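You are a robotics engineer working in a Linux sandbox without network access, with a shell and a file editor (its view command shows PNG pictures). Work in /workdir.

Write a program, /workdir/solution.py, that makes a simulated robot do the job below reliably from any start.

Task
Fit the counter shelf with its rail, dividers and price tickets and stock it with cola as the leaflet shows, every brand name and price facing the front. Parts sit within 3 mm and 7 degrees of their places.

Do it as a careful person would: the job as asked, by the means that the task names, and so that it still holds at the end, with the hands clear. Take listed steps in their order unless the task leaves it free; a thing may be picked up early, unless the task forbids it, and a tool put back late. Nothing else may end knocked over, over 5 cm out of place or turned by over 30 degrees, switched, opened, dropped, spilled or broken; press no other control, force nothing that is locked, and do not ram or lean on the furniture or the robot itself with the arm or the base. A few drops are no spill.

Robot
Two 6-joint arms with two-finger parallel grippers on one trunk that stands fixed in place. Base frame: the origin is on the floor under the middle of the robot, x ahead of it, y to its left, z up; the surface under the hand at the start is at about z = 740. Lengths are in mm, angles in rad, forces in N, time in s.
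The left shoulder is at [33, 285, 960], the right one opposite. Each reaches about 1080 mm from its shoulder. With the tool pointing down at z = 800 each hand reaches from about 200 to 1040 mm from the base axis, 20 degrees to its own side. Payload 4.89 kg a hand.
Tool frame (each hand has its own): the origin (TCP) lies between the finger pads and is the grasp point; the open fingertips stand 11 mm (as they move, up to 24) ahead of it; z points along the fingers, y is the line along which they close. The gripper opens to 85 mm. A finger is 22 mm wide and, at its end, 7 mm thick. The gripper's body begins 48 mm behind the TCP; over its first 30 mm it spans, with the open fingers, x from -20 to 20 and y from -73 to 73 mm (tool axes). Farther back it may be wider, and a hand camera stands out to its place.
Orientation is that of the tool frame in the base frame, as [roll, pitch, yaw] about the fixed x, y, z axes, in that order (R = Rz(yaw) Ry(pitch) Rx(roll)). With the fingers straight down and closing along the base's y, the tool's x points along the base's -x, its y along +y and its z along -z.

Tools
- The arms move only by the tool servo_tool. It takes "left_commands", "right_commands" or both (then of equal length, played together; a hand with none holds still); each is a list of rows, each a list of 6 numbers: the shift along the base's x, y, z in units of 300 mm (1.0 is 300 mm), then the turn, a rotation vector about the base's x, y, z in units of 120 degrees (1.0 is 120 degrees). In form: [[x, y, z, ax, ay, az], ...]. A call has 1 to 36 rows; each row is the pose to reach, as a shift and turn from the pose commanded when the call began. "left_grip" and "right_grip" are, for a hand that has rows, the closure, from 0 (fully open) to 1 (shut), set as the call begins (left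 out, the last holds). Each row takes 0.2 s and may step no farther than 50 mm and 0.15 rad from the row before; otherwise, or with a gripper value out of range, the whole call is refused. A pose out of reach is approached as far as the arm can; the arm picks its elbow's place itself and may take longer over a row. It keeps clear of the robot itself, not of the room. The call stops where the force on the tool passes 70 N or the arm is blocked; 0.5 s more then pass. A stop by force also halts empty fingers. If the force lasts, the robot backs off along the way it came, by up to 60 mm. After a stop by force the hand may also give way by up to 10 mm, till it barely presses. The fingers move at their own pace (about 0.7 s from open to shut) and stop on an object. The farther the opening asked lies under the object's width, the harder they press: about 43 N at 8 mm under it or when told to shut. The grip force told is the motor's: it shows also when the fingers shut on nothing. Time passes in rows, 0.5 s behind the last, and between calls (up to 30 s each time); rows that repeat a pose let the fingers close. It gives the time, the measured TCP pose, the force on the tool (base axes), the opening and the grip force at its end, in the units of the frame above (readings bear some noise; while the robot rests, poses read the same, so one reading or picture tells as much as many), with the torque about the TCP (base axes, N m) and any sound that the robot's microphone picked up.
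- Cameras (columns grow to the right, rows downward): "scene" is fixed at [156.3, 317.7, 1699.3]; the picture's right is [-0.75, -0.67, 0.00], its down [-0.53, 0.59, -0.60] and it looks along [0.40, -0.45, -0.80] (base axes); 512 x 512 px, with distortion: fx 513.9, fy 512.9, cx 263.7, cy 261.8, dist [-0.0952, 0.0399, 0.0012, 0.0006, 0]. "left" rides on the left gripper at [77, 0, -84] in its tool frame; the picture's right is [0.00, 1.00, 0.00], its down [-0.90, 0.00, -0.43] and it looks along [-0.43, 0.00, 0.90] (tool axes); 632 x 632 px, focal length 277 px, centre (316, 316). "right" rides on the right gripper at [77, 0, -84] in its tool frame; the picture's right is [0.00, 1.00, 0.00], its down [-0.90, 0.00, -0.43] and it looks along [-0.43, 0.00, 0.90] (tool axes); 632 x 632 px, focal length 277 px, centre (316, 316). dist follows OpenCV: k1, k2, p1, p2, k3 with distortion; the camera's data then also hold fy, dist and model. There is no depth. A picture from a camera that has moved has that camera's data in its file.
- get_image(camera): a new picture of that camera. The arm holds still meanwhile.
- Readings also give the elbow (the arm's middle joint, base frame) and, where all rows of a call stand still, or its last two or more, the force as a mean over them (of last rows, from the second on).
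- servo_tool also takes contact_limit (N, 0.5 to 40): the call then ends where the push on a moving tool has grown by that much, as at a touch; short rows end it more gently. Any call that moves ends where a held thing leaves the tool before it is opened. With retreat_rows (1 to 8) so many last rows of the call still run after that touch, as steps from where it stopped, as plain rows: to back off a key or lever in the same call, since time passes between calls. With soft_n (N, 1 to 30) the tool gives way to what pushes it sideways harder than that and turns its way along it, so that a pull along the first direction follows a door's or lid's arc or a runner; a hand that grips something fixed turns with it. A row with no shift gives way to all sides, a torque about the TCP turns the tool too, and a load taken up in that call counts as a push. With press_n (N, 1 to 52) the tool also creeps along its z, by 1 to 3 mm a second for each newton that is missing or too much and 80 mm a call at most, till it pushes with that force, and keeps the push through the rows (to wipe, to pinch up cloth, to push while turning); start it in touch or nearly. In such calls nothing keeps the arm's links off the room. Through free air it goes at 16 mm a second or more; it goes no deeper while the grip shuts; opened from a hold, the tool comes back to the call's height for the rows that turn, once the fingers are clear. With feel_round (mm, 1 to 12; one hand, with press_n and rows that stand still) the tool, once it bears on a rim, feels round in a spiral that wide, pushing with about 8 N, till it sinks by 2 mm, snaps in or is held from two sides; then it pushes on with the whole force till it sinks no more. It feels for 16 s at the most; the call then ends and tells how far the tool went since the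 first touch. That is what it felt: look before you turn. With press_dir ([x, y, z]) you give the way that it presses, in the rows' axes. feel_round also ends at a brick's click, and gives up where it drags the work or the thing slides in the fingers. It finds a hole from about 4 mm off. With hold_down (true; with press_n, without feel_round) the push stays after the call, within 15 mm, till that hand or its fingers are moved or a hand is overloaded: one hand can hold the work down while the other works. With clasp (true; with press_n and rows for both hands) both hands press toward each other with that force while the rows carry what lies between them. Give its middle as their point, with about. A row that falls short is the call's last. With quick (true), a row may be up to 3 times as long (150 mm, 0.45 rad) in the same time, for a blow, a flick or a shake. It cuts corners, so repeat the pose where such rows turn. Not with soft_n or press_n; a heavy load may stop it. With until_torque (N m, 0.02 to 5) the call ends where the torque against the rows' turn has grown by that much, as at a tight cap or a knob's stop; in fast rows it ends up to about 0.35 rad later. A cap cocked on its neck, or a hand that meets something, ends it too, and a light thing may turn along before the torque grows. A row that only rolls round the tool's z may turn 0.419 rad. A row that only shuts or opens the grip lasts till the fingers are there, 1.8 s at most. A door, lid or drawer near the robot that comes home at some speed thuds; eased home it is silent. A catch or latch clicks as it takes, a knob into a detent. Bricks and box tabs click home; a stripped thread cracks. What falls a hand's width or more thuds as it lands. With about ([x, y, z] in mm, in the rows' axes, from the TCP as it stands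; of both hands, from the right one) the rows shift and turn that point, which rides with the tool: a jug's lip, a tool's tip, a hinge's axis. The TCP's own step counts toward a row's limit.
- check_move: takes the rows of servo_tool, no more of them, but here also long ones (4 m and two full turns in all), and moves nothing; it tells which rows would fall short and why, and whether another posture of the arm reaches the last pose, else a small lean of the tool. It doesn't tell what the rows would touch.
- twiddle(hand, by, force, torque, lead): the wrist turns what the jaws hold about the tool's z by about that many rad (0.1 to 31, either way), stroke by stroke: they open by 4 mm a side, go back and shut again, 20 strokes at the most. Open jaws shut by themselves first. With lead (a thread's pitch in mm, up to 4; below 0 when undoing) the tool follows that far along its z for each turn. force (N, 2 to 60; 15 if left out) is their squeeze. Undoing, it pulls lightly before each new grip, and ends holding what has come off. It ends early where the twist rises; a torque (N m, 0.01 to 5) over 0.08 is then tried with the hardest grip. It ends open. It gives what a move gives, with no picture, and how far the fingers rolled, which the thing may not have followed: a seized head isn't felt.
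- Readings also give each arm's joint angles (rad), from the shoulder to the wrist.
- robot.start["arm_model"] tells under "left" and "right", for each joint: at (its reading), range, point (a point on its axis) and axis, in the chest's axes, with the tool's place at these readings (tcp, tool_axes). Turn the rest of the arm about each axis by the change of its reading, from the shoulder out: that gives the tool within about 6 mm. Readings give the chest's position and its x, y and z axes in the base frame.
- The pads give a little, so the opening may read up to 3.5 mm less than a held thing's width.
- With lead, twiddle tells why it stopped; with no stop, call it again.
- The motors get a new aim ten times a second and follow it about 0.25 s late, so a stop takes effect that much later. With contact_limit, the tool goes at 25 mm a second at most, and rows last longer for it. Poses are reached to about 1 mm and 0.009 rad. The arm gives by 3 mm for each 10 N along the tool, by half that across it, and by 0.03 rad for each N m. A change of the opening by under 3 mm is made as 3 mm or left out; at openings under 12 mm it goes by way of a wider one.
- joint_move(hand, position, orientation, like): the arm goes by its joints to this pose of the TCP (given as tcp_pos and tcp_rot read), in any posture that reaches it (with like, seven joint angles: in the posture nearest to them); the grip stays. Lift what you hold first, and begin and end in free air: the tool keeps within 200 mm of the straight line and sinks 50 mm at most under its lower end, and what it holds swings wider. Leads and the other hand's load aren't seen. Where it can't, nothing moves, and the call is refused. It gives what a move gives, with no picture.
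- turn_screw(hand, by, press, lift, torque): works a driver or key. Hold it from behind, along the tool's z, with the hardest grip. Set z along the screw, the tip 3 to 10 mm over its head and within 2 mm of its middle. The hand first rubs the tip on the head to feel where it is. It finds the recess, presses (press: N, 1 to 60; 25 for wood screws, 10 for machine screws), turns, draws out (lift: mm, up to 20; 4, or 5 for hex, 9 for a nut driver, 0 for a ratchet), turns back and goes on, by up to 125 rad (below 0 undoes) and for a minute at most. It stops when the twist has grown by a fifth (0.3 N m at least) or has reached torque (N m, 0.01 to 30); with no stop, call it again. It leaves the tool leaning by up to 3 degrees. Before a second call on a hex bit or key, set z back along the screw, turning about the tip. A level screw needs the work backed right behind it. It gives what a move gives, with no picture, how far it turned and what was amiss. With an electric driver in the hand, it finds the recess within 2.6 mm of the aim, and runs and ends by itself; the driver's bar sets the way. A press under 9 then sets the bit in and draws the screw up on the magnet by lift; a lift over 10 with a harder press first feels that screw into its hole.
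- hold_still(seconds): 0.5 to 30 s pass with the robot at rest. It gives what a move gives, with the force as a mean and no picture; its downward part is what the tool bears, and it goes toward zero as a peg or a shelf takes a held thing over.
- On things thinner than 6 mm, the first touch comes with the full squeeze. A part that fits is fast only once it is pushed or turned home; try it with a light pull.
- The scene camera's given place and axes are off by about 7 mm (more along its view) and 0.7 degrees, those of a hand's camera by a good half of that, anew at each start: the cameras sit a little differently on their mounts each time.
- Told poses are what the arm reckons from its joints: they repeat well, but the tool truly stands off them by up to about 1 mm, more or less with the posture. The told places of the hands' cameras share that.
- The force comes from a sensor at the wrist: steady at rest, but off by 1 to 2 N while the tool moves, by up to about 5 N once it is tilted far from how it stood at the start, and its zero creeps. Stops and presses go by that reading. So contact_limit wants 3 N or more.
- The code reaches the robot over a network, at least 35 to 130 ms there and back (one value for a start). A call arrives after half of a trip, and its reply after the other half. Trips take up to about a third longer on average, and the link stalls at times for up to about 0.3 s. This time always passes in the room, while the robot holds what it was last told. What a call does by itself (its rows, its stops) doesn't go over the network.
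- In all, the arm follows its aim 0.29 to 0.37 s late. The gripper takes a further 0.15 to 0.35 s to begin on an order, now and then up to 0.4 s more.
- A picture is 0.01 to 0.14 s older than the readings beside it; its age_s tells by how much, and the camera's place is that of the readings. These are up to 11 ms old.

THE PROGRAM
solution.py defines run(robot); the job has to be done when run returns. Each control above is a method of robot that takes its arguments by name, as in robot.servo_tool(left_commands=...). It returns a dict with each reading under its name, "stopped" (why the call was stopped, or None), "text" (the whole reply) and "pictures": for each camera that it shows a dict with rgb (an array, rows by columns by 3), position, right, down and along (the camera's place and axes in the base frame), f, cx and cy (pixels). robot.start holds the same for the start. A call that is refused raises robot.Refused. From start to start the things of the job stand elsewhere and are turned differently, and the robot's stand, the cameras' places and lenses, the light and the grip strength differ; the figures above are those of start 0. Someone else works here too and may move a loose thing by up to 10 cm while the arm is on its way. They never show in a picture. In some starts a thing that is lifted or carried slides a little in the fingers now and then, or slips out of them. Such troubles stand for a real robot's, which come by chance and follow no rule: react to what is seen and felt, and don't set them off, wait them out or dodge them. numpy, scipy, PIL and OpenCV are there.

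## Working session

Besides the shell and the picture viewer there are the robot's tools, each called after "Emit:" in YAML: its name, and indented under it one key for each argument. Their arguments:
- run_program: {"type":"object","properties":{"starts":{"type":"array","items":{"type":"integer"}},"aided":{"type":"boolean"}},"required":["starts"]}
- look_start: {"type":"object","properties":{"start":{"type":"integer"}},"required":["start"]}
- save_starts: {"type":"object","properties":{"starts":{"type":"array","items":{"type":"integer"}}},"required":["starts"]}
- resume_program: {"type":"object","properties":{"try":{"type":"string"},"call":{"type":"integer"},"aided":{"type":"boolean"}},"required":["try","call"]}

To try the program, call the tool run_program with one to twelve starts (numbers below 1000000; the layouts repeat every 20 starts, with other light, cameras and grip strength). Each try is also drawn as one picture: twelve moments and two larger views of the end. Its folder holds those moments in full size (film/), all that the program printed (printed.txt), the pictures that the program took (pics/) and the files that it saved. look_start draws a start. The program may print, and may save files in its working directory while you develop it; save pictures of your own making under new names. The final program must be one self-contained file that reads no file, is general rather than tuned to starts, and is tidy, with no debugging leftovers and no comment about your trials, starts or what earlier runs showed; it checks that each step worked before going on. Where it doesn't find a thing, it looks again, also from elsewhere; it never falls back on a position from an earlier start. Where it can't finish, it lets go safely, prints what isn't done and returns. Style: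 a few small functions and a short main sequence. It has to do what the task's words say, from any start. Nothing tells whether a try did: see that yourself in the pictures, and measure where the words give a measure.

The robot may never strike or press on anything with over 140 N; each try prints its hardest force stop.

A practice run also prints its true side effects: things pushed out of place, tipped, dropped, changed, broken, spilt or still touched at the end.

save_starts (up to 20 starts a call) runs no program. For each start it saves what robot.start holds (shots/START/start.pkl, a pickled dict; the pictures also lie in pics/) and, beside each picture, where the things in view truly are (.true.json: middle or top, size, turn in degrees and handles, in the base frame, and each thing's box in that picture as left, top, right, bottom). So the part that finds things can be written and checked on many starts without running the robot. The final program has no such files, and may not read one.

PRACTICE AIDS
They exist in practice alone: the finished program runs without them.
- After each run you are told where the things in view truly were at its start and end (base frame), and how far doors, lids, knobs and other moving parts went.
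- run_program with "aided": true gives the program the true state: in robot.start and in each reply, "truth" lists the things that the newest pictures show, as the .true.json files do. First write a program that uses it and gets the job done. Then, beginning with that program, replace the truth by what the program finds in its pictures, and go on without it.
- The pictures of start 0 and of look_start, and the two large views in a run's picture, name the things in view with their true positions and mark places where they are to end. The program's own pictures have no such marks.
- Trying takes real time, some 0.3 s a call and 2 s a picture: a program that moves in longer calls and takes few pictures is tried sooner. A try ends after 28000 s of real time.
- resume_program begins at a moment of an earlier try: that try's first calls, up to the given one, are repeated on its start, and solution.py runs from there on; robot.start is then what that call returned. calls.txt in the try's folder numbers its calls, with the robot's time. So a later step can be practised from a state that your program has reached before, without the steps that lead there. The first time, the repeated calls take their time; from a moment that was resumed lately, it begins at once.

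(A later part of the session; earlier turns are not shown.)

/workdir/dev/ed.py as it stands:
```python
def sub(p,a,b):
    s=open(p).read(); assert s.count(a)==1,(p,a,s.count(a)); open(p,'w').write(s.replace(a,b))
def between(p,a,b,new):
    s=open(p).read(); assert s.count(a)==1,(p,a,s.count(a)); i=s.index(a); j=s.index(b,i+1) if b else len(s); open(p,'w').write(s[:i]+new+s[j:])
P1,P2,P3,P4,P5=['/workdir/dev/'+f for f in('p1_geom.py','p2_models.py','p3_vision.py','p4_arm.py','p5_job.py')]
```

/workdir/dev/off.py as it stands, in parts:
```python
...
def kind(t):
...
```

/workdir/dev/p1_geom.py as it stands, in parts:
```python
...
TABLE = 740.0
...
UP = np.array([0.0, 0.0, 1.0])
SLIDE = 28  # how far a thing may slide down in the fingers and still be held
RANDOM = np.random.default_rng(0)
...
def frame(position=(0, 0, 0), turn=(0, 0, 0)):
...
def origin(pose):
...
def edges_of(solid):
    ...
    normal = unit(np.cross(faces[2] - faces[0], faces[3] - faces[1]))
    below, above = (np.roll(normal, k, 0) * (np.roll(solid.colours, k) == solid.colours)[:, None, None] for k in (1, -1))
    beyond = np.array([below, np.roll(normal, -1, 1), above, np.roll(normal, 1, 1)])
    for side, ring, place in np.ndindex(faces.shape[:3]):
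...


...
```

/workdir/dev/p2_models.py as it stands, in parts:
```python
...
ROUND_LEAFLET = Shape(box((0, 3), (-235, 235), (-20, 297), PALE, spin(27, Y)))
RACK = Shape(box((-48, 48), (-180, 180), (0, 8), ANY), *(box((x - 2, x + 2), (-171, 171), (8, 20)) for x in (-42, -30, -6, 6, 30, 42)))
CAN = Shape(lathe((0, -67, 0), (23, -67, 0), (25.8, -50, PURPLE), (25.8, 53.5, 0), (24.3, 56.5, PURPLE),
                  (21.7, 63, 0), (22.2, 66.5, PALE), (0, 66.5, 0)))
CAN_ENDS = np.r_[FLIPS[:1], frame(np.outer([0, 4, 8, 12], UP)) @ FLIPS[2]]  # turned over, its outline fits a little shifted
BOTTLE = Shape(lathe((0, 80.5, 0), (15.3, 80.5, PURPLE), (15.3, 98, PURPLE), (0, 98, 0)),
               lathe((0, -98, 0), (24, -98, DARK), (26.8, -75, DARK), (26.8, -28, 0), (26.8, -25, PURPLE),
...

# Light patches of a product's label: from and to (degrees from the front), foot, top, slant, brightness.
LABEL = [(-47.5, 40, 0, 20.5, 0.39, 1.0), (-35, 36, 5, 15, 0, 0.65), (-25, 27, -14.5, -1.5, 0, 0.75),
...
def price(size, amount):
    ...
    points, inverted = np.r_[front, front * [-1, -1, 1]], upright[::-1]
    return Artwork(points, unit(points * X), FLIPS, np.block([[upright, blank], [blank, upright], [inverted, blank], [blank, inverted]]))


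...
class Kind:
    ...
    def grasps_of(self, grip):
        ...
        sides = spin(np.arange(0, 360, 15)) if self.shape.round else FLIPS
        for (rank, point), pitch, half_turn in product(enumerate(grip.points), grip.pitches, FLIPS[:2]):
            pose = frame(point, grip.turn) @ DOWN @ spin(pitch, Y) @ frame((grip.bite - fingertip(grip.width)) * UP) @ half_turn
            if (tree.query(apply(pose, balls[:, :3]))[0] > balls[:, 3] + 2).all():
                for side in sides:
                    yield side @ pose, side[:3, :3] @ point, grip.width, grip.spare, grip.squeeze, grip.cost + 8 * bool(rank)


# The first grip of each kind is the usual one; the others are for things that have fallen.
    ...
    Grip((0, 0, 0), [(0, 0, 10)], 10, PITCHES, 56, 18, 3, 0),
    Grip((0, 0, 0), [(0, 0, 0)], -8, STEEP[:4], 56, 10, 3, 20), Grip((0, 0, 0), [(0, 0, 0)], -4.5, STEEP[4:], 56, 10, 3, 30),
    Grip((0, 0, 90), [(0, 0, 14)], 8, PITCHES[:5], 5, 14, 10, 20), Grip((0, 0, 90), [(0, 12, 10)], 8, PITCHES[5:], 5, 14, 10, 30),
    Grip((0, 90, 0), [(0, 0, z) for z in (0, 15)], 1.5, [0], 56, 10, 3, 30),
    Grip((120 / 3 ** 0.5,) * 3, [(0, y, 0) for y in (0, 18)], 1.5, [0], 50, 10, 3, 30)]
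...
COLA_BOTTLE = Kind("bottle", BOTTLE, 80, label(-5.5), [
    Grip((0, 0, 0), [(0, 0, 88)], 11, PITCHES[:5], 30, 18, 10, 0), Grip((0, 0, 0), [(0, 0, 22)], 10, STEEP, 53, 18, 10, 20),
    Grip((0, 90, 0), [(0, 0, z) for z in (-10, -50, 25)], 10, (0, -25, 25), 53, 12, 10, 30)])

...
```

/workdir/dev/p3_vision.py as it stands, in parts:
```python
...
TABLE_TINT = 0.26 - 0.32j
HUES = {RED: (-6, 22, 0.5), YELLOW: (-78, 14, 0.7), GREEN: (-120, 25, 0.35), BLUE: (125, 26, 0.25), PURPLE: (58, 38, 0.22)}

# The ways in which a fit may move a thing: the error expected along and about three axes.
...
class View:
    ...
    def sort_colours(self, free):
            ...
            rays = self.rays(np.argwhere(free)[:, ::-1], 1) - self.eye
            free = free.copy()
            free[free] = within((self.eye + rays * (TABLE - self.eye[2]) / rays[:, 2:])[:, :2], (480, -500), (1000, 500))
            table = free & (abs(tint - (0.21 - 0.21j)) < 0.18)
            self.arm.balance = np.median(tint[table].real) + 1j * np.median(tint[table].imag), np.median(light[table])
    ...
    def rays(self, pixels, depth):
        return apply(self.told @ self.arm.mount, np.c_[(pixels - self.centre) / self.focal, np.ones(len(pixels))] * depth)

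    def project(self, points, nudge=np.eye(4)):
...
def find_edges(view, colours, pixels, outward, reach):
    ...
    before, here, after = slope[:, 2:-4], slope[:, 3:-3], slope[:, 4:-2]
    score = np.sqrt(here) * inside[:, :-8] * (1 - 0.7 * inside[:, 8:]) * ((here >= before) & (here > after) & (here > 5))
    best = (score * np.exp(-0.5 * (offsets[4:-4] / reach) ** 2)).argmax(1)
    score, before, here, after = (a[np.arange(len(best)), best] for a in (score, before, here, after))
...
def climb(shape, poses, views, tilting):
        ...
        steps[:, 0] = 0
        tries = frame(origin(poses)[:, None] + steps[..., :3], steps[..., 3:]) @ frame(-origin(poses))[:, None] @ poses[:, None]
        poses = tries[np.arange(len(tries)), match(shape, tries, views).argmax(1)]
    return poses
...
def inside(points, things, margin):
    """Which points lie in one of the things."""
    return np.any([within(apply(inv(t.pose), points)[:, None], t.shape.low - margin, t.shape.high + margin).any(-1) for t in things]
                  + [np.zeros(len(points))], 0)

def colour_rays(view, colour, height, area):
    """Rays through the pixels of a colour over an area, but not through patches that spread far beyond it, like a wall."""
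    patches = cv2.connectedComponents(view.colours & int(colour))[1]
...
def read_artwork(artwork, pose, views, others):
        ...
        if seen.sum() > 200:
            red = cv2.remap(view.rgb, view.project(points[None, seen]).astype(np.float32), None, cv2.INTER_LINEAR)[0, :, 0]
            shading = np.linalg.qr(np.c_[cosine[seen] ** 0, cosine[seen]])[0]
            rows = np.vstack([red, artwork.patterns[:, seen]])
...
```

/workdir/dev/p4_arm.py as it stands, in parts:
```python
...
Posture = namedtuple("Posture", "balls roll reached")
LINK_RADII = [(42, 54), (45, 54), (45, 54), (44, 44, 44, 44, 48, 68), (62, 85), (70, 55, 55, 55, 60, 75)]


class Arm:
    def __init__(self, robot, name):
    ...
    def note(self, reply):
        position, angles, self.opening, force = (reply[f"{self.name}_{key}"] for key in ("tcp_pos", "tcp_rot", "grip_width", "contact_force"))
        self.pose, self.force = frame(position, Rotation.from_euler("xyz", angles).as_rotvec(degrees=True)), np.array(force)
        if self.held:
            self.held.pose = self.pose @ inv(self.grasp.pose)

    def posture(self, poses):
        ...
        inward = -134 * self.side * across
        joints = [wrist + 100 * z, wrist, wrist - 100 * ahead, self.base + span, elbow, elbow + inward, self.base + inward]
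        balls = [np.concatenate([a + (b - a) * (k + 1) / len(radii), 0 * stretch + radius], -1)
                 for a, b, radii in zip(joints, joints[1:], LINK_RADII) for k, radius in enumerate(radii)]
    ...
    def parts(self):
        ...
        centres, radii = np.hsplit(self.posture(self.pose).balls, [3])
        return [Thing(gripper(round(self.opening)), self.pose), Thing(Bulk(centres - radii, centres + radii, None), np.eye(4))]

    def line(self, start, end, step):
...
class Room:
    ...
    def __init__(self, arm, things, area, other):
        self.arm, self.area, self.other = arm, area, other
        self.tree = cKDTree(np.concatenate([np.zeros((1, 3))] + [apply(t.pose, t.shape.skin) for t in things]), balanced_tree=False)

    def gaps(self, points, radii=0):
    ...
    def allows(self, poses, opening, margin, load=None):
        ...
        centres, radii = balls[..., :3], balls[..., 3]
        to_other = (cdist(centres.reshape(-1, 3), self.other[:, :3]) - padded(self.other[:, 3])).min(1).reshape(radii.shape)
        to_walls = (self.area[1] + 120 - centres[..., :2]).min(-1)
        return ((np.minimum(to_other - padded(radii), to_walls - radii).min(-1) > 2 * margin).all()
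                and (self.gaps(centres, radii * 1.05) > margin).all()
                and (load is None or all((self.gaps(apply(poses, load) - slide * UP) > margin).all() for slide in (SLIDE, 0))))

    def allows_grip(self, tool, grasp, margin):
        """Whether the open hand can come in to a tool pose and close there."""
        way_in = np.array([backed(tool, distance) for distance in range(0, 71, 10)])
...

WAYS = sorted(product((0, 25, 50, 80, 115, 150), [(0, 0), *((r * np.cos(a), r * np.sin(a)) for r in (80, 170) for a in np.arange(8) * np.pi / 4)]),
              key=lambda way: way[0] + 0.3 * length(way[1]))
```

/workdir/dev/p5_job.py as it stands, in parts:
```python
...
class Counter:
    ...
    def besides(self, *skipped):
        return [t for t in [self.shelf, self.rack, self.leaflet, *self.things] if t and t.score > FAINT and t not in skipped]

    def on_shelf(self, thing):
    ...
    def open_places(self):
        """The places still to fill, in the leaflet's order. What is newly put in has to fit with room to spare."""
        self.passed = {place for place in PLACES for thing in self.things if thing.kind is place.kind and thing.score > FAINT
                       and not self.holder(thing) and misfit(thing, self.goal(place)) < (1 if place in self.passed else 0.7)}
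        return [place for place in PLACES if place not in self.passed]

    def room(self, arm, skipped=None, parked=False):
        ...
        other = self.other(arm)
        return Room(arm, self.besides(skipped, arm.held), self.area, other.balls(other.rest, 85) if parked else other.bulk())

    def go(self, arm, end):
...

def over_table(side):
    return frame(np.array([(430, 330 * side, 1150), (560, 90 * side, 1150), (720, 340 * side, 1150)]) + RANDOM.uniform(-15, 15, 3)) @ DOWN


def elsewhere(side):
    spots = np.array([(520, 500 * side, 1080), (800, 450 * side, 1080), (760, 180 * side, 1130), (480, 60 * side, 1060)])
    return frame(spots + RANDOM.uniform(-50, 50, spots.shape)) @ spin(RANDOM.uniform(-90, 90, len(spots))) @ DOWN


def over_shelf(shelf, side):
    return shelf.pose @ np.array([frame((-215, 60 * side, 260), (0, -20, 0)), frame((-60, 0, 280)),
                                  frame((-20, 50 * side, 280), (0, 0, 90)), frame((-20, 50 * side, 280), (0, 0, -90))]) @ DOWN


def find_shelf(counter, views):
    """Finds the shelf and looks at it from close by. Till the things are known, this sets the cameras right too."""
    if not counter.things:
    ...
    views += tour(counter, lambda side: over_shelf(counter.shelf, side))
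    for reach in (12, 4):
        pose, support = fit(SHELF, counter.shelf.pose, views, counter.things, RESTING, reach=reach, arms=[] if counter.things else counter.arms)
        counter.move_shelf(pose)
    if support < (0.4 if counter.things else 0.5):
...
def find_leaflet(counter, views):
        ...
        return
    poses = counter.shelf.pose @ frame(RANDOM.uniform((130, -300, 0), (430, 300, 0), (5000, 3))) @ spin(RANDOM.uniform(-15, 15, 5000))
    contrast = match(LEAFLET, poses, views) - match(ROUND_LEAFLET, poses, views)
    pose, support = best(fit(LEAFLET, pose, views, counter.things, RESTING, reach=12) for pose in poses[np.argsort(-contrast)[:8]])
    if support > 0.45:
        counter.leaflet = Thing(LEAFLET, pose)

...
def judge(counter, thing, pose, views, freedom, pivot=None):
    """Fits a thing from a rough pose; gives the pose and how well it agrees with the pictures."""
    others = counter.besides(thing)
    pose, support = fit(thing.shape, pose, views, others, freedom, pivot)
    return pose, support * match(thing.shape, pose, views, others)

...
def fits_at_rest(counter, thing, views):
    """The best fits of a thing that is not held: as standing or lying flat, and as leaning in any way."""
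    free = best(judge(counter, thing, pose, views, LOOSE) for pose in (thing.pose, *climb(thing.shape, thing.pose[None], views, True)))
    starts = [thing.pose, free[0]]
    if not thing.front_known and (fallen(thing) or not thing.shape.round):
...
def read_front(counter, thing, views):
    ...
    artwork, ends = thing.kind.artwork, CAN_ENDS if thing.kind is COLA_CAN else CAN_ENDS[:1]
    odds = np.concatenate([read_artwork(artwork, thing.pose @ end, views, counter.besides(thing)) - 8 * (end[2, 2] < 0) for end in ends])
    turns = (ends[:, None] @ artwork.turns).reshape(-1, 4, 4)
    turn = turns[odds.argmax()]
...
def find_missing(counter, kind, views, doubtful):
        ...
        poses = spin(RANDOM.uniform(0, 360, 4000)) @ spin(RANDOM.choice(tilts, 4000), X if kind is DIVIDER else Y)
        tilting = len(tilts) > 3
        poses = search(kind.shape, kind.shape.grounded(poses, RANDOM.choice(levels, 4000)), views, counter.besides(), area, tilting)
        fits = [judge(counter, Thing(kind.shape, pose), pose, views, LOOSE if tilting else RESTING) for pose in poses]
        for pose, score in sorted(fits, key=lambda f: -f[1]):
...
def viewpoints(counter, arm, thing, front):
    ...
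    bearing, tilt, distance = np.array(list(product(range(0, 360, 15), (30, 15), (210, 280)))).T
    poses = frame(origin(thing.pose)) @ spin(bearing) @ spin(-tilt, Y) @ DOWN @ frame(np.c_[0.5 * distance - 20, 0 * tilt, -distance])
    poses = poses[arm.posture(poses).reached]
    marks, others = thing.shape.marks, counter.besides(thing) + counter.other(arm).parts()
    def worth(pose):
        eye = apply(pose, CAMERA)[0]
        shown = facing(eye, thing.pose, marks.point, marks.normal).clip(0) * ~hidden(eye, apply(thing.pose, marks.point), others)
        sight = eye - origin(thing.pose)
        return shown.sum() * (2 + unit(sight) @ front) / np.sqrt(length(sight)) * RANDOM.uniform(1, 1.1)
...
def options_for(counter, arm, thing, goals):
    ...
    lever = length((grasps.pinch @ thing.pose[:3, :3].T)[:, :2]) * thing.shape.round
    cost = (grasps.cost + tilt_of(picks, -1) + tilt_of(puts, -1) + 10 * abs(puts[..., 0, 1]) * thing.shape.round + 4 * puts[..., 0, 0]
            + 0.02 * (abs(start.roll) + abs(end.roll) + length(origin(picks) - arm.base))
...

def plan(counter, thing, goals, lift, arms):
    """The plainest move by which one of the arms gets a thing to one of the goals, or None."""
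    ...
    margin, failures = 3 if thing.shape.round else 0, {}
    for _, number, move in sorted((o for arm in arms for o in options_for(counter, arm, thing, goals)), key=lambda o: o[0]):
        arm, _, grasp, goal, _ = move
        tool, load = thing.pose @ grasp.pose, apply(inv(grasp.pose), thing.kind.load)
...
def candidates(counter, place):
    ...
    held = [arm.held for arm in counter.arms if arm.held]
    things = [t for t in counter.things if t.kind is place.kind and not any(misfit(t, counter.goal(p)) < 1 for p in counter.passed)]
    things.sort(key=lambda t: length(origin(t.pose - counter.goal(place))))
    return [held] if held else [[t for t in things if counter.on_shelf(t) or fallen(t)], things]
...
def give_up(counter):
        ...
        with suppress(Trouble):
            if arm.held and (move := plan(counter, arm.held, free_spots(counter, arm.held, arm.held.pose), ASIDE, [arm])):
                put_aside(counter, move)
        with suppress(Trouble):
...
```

```bash
cd /workdir/dev && python replay.py 020_start21 2>&1 | sed -E 's/^\[[0-9]+ [0-9]+s\]//' > /tmp/before.txt; python t8.py 3 | sed -E 's/[0-9.]+s//g' | tail -1 >> /tmp/before.txt; mkdir -p /tmp/bak22 && cp p[1-5]_*.py /tmp/bak22/ && python - <<'EOF'
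from ed import *
sub(P1,'''    below, above = (np.roll(normal, k, 0) * (np.roll(solid.colours, k) == solid.colours)[:, None, None] for k in (1, -1))
''','''    colours = solid.colours[:, None, None]
    below, above = (np.roll(normal, k, 0) * (np.roll(colours, k, 0) == colours) for k in (1, -1))
''')
sub(P2,'''RACK = Shape(box((-48, 48), (-180, 180), (0, 8), ANY), *(box''','''RACK = Shape(box((-48, 48), (-180, 180), (0, 8), ANY),
             *(box''')
sub(P2,'''CAN_ENDS = np.r_[FLIPS[:1], frame(np.outer([0, 4, 8, 12], UP)) @ FLIPS[2]]  # turned over, its outline fits a little shifted
''','')
sub(P2,'''# Light patches of a product's label''','''# A can as it is, and turned over; then its outline fits a little shifted.
CAN_ENDS = np.r_[FLIPS[:1], frame(np.outer([0, 4, 8, 12], UP)) @ FLIPS[2]]

# Light patches of a product's label''')
sub(P2,'''    return Artwork(points, unit(points * X), FLIPS, np.block([[upright, blank], [blank, upright], [inverted, blank], [blank, inverted]]))
''','''    patterns = np.block([[upright, blank], [blank, upright], [inverted, blank], [blank, inverted]])
    return Artwork(points, unit(points * X), FLIPS, patterns)
''')
sub(P2,'''        for (rank, point), pitch, half_turn in product(enumerate(grip.points), grip.pitches, FLIPS[:2]):
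            pose = frame(point, grip.turn) @ DOWN @ spin(pitch, Y) @ frame((grip.bite - fingertip(grip.width)) * UP) @ half_turn
''','''        depth = frame((grip.bite - fingertip(grip.width)) * UP)
        for (rank, point), pitch, half_turn in product(enumerate(grip.points), grip.pitches, FLIPS[:2]):
            pose, cost = frame(point, grip.turn) @ DOWN @ spin(pitch, Y) @ depth @ half_turn, grip.cost + 8 * bool(rank)
''')
sub(P2,'grip.squeeze, grip.cost + 8 * bool(rank)\n\n','grip.squeeze, cost\n\n')
sub(P2,'3, 20), Grip((0, 0, 0), [(0, 0, 0)], -4.5','3, 20),\n    Grip((0, 0, 0), [(0, 0, 0)], -4.5')
sub(P2,'10, 20), Grip((0, 0, 90), [(0, 12, 10)]','10, 20),\n    Grip((0, 0, 90), [(0, 12, 10)]')
sub(P2,'10, 0), Grip((0, 0, 0), [(0, 0, 22)]','10, 0),\n    Grip((0, 0, 0), [(0, 0, 22)]')
sub(P3,'GREEN: (-120, 25, 0.35), BLUE','GREEN: (-120, 25, 0.35),\n        BLUE')
sub(P3,'''            free = free.copy()
            free[free] = within((self.eye + rays * (TABLE - self.eye[2]) / rays[:, 2:])[:, :2], (480, -500), (1000, 500))
''','''            spots, free = self.eye + rays * (TABLE - self.eye[2]) / rays[:, 2:], free.copy()
            free[free] = within(spots[:, :2], (480, -500), (1000, 500))
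''')
sub(P3,'''        return apply(self.told @ self.arm.mount, np.c_[(pixels - self.centre) / self.focal, np.ones(len(pixels))] * depth)
''','''        directions = np.c_[(pixels - self.centre) / self.focal, np.ones(len(pixels))]
        return apply(self.told @ self.arm.mount, directions * depth)
''')
sub(P3,'''    score = np.sqrt(here) * inside[:, :-8] * (1 - 0.7 * inside[:, 8:]) * ((here >= before) & (here > after) & (here > 5))
''','''    peak = (here >= before) & (here > after) & (here > 5)
    score = np.sqrt(here) * inside[:, :-8] * (1 - 0.7 * inside[:, 8:]) * peak
''')
sub(P3,'''        tries = frame(origin(poses)[:, None] + steps[..., :3], steps[..., 3:]) @ frame(-origin(poses))[:, None] @ poses[:, None]
''','''        middles = origin(poses)[:, None]
        tries = frame(middles + steps[..., :3], steps[..., 3:]) @ frame(-middles) @ poses[:, None]
''')
between(P3,'    return np.any([within(apply(inv(t.pose)','def colour_rays','''    found = np.zeros(len(points), bool)
    for thing in things:
        own = apply(inv(thing.pose), points)[:, None]
        found |= within(own, thing.shape.low - margin, thing.shape.high + margin).any(-1)
    return found


''')
sub(P3,'Rays through the pixels of a colour over an area, but not through patches that spread far beyond it, like a wall.','Rays through the pixels of a colour over an area; not through patches that spread far beyond it, like a wall.')
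sub(P3,'''            red = cv2.remap(view.rgb, view.project(points[None, seen]).astype(np.float32), None, cv2.INTER_LINEAR)[0, :, 0]
''','''            pixels = view.project(points[None, seen]).astype(np.float32)
            red = cv2.remap(view.rgb, pixels, None, cv2.INTER_LINEAR)[0, :, 0]
''')
between(P4,'        position, angles, self.opening, force','        if self.held:\n            self.held.pose = self','''        keys = "tcp_pos", "tcp_rot", "grip_width", "contact_force"
        position, angles, self.opening, force = (reply[f"{self.name}_{key}"] for key in keys)
        self.pose = frame(position, Rotation.from_euler("xyz", angles).as_rotvec(degrees=True))
        self.force = np.array(force)
''')
sub(P4,'self.base + span, elbow, elbow + inward','self.base + span,\n                  elbow, elbow + inward')
sub(P4,'''        return [Thing(gripper(round(self.opening)), self.pose), Thing(Bulk(centres - radii, centres + radii, None), np.eye(4))]
''','''        links = Bulk(centres - radii, centres + radii, None)
        return [Thing(gripper(round(self.opening)), self.pose), Thing(links, np.eye(4))]
''')
sub(P4,'''        self.tree = cKDTree(np.concatenate([np.zeros((1, 3))] + [apply(t.pose, t.shape.skin) for t in things]), balanced_tree=False)
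''','''        skins = [apply(thing.pose, thing.shape.skin) for thing in things]
        self.tree = cKDTree(np.concatenate([np.zeros((1, 3)), *skins]), balanced_tree=False)
''')
between(P4,'        to_other = (cdist','    def allows_grip','''        to_other = (cdist(centres.reshape(-1, 3), self.other[:, :3]) - padded(self.other[:, 3])).min(1)
        to_walls = (self.area[1] + 120 - centres[..., :2]).min(-1)
        spare = np.minimum(to_other.reshape(radii.shape) - padded(radii), to_walls - radii).min(-1)
        slides = () if load is None else (SLIDE, 0)
        return ((spare > 2 * margin).all() and (self.gaps(centres, radii * 1.05) > margin).all()
                and all((self.gaps(apply(poses, load) - slide * UP) > margin).all() for slide in slides))

''')
between(P4,'\n\nWAYS = sorted',None,'')
sub(P4,'''(70, 55, 55, 55, 60, 75)]
''','''(70, 55, 55, 55, 60, 75)]
DETOURS = [(0, 0), *((r * np.cos(a), r * np.sin(a)) for r in (80, 170) for a in np.arange(8) * np.pi / 4)]
WAYS = sorted(product((0, 25, 50, 80, 115, 150), DETOURS), key=lambda way: way[0] + 0.3 * length(way[1]))
''')
sub(P5,'''        return [t for t in [self.shelf, self.rack, self.leaflet, *self.things] if t and t.score > FAINT and t not in skipped]
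''','''        known = [self.shelf, self.rack, self.leaflet, *self.things]
        return [thing for thing in known if thing and thing.score > FAINT and thing not in skipped]
''')
between(P5,'        self.passed = {place for place','        return [place for place in PLACES if place not','''        resting = [thing for thing in self.things if thing.score > FAINT and not self.holder(thing)]
        self.passed = {place for place in PLACES for thing in resting if thing.kind is place.kind
                       and misfit(thing, self.goal(place)) < (1 if place in self.passed else 0.7)}
''')
sub(P5,'''        return Room(arm, self.besides(skipped, arm.held), self.area, other.balls(other.rest, 85) if parked else other.bulk())
''','''        balls = other.balls(other.rest, 85) if parked else other.bulk()
        return Room(arm, self.besides(skipped, arm.held), self.area, balls)
''')
between(P5,'def over_table','def find_shelf','''def over_table(side):
    spots = np.array([(430, 330, 1150), (560, 90, 1150), (720, 340, 1150)]) * (1, side, 1)
    return frame(spots + RANDOM.uniform(-15, 15, 3)) @ DOWN


def elsewhere(side):
    spots = np.array([(520, 500, 1080), (800, 450, 1080), (760, 180, 1130), (480, 60, 1060)]) * (1, side, 1)
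    return frame(spots + RANDOM.uniform(-50, 50, spots.shape)) @ spin(RANDOM.uniform(-90, 90, len(spots))) @ DOWN


def over_shelf(shelf, side):
    spots = np.array([(-215, 60, 260), (-60, 0, 280), (-20, 50, 280), (-20, 50, 280)]) * (1, side, 1)
    return shelf.pose @ frame(spots, [(0, -20, 0), (0, 0, 0), (0, 0, 90), (0, 0, -90)]) @ DOWN


''')
sub(P5,'''    for reach in (12, 4):
        pose, support = fit(SHELF, counter.shelf.pose, views, counter.things, RESTING, reach=reach, arms=[] if counter.things else counter.arms)
''','''    arms = [] if counter.things else counter.arms
    for reach in (12, 4):
        pose, support = fit(SHELF, counter.shelf.pose, views, counter.things, RESTING, reach=reach, arms=arms)
''')
between(P5,'    poses = counter.shelf.pose @ frame(RANDOM.uniform((130','    if support > 0.45:\n        counter.leaflet','''    spots = RANDOM.uniform((130, -300, 0), (430, 300, 0), (5000, 3))
    poses = counter.shelf.pose @ frame(spots) @ spin(RANDOM.uniform(-15, 15, len(spots)))
    likely = poses[np.argsort(match(ROUND_LEAFLET, poses, views) - match(LEAFLET, poses, views))[:8]]
    pose, support = best(fit(LEAFLET, pose, views, counter.things, RESTING, reach=12) for pose in likely)
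''')
sub(P5,'''    free = best(judge(counter, thing, pose, views, LOOSE) for pose in (thing.pose, *climb(thing.shape, thing.pose[None], views, True)))
''','''    rough = [thing.pose, *climb(thing.shape, thing.pose[None], views, True)]
    free = best(judge(counter, thing, pose, views, LOOSE) for pose in rough)
''')
sub(P5,'''    odds = np.concatenate([read_artwork(artwork, thing.pose @ end, views, counter.besides(thing)) - 8 * (end[2, 2] < 0) for end in ends])
''','''    others = counter.besides(thing)
    odds = np.concatenate([read_artwork(artwork, thing.pose @ end, views, others) - 8 * (end[2, 2] < 0) for end in ends])
''')
sub(P5,'''        tilting = len(tilts) > 3
        poses = search(kind.shape, kind.shape.grounded(poses, RANDOM.choice(levels, 4000)), views, counter.besides(), area, tilting)
''','''        poses, tilting = kind.shape.grounded(poses, RANDOM.choice(levels, 4000)), len(tilts) > 3
        poses = search(kind.shape, poses, views, counter.besides(), area, tilting)
''')
sub(P5,'''    poses = frame(origin(thing.pose)) @ spin(bearing) @ spin(-tilt, Y) @ DOWN @ frame(np.c_[0.5 * distance - 20, 0 * tilt, -distance])
''','''    stand_back = frame(np.c_[0.5 * distance - 20, 0 * tilt, -distance])
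    poses = frame(origin(thing.pose)) @ spin(bearing) @ spin(-tilt, Y) @ DOWN @ stand_back
''')
sub(P5,'''        shown = facing(eye, thing.pose, marks.point, marks.normal).clip(0) * ~hidden(eye, apply(thing.pose, marks.point), others)
''','''        in_sight = ~hidden(eye, apply(thing.pose, marks.point), others)
        shown = facing(eye, thing.pose, marks.point, marks.normal).clip(0) * in_sight
''')
between(P5,'    cost = (grasps.cost + tilt_of','def plan(','''    cost = (grasps.cost + tilt_of(picks, -1) + tilt_of(puts, -1) - 200 * held
            + 10 * abs(puts[..., 0, 1]) * thing.shape.round + 4 * puts[..., 0, 0]
            + 0.02 * (abs(start.roll) + abs(end.roll) + length(origin(picks) - arm.base))
            + 0.03 * length(origin(backed(puts, 240)) - arm.base) + 0.05 * length(origin(goals - thing.pose))[:, None]
            + RANDOM.uniform(0, 2, puts.shape[:2]))
    cost += 6 * sum((length(apply(tools, CAMERA) - arm.tried) < 40).sum(-1) for tools in (picks, puts))
    return [(cost[g, k], k, Move(arm, thing, select(grasps, k), goals[g], None))
            for g, k in np.argwhere(start.reached & end.reached & (lever < 65))]


''')
sub(P5,'''    for _, number, move in sorted((o for arm in arms for o in options_for(counter, arm, thing, goals)), key=lambda o: o[0]):
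''','''    options = [option for arm in arms for option in options_for(counter, arm, thing, goals)]
    for _, number, move in sorted(options, key=lambda option: option[0]):
''')
sub(P5,'''    things = [t for t in counter.things if t.kind is place.kind and not any(misfit(t, counter.goal(p)) < 1 for p in counter.passed)]
''','''    filled = [counter.goal(passed) for passed in counter.passed]
    things = [t for t in counter.things if t.kind is place.kind and all(misfit(t, goal) >= 1 for goal in filled)]
''')
sub(P5,'''            if arm.held and (move := plan(counter, arm.held, free_spots(counter, arm.held, arm.held.pose), ASIDE, [arm])):
''','''            thing = arm.held
            if thing and (move := plan(counter, thing, free_spots(counter, thing, thing.pose), ASIDE, [arm])):
''')
EOF
for f in p[1-5]_*.py; do awk -v f=$f 'length($0)>120{print f":"NR": "$0}' $f; done
python replay.py 020_start21 2>&1 | sed -E 's/^\[[0-9]+ [0-9]+s\]//' > /tmp/after.txt; python t8.py 3 | sed -E 's/[0-9.]+s//g' | tail -1 >> /tmp/after.txt; diff /tmp/before.txt /tmp/after.txt && wc -l /tmp/after.txt; tail -3 p4_arm.py; head -4 p5_job.py
```

```text
p5_job.py:251:     odds = np.concatenate([read_artwork(artwork, thing.pose @ end, views, others) - 8 * (end[2, 2] < 0) for end in ends])
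18 /tmp/after.txt
        poses = np.concatenate([self.arm.line(a, b, 12) for a, b in zip(corners, corners[1:])])
        margin = (0.3 * cdist(origin(poses), origin(np.array([corners[0], corners[-1]]))).min(1)).clip(3, 18)
        return all(self.allows(poses[k::4], opening, margin[k::4], load) for k in range(min(4, len(poses))))


# ---------------------------------------------------------------- the job
```

```bash
cd /workdir/dev && python - <<'EOF'
from ed import *
sub(P5,'''    others = counter.besides(thing)
    odds = np.concatenate([read_artwork(artwork, thing.pose @ end, views, others) - 8 * (end[2, 2] < 0) for end in ends])
''','''    odds = np.concatenate([read_artwork(artwork, thing.pose @ end, views, counter.besides(thing)) for end in ends])
    odds[len(artwork.turns):] -= 8
''')
EOF
cd /workdir && cat dev/p[1-5]_*.py > solution.py && python -c "import solution" && wc -l solution.py && awk 'length($0)>120' solution.py | wc -l && grep -n -i -E "truth|pickle|open\(|debug|start [0-9]|trial" solution.py; python - <<'EOF'
import ast,re
src=open('/workdir/solution.py').read(); t=ast.parse(src)
names=[n.name for n in ast.walk(t) if isinstance(n,(ast.FunctionDef,ast.ClassDef))]+[x.id for n in t.body if isinstance(n,ast.Assign) for tg in n.targets for x in ast.walk(tg) if isinstance(x,ast.Name)]+[a.asname or a.name for n in t.body if isinstance(n,(ast.Import,ast.ImportFrom)) for a in n.names]
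print('unused',[n for n in set(names) if len(re.findall(r'\b'+re.escape(n)+r'\b',src))<2])
EOF
cp solution.py /tmp/sol_clean22.py; df -h /workdir | tail -1
```

```text
1521 solution.py
0
717:    def open(self, opening):
722:        self.open(grasp.width - grasp.squeeze)
1145:        arm.open(85)
1296:    arm.open(grasp.width + grasp.spare)
1315:    arm.open(arm.grasp.width + arm.grasp.spare)
1430:            arm.open(0)
1475:                arm.open(min(85, arm.opening + 20))
1478:            arm.open(85)
unused ['run']
/dev/vda        252G   16G   66G  20% /
```

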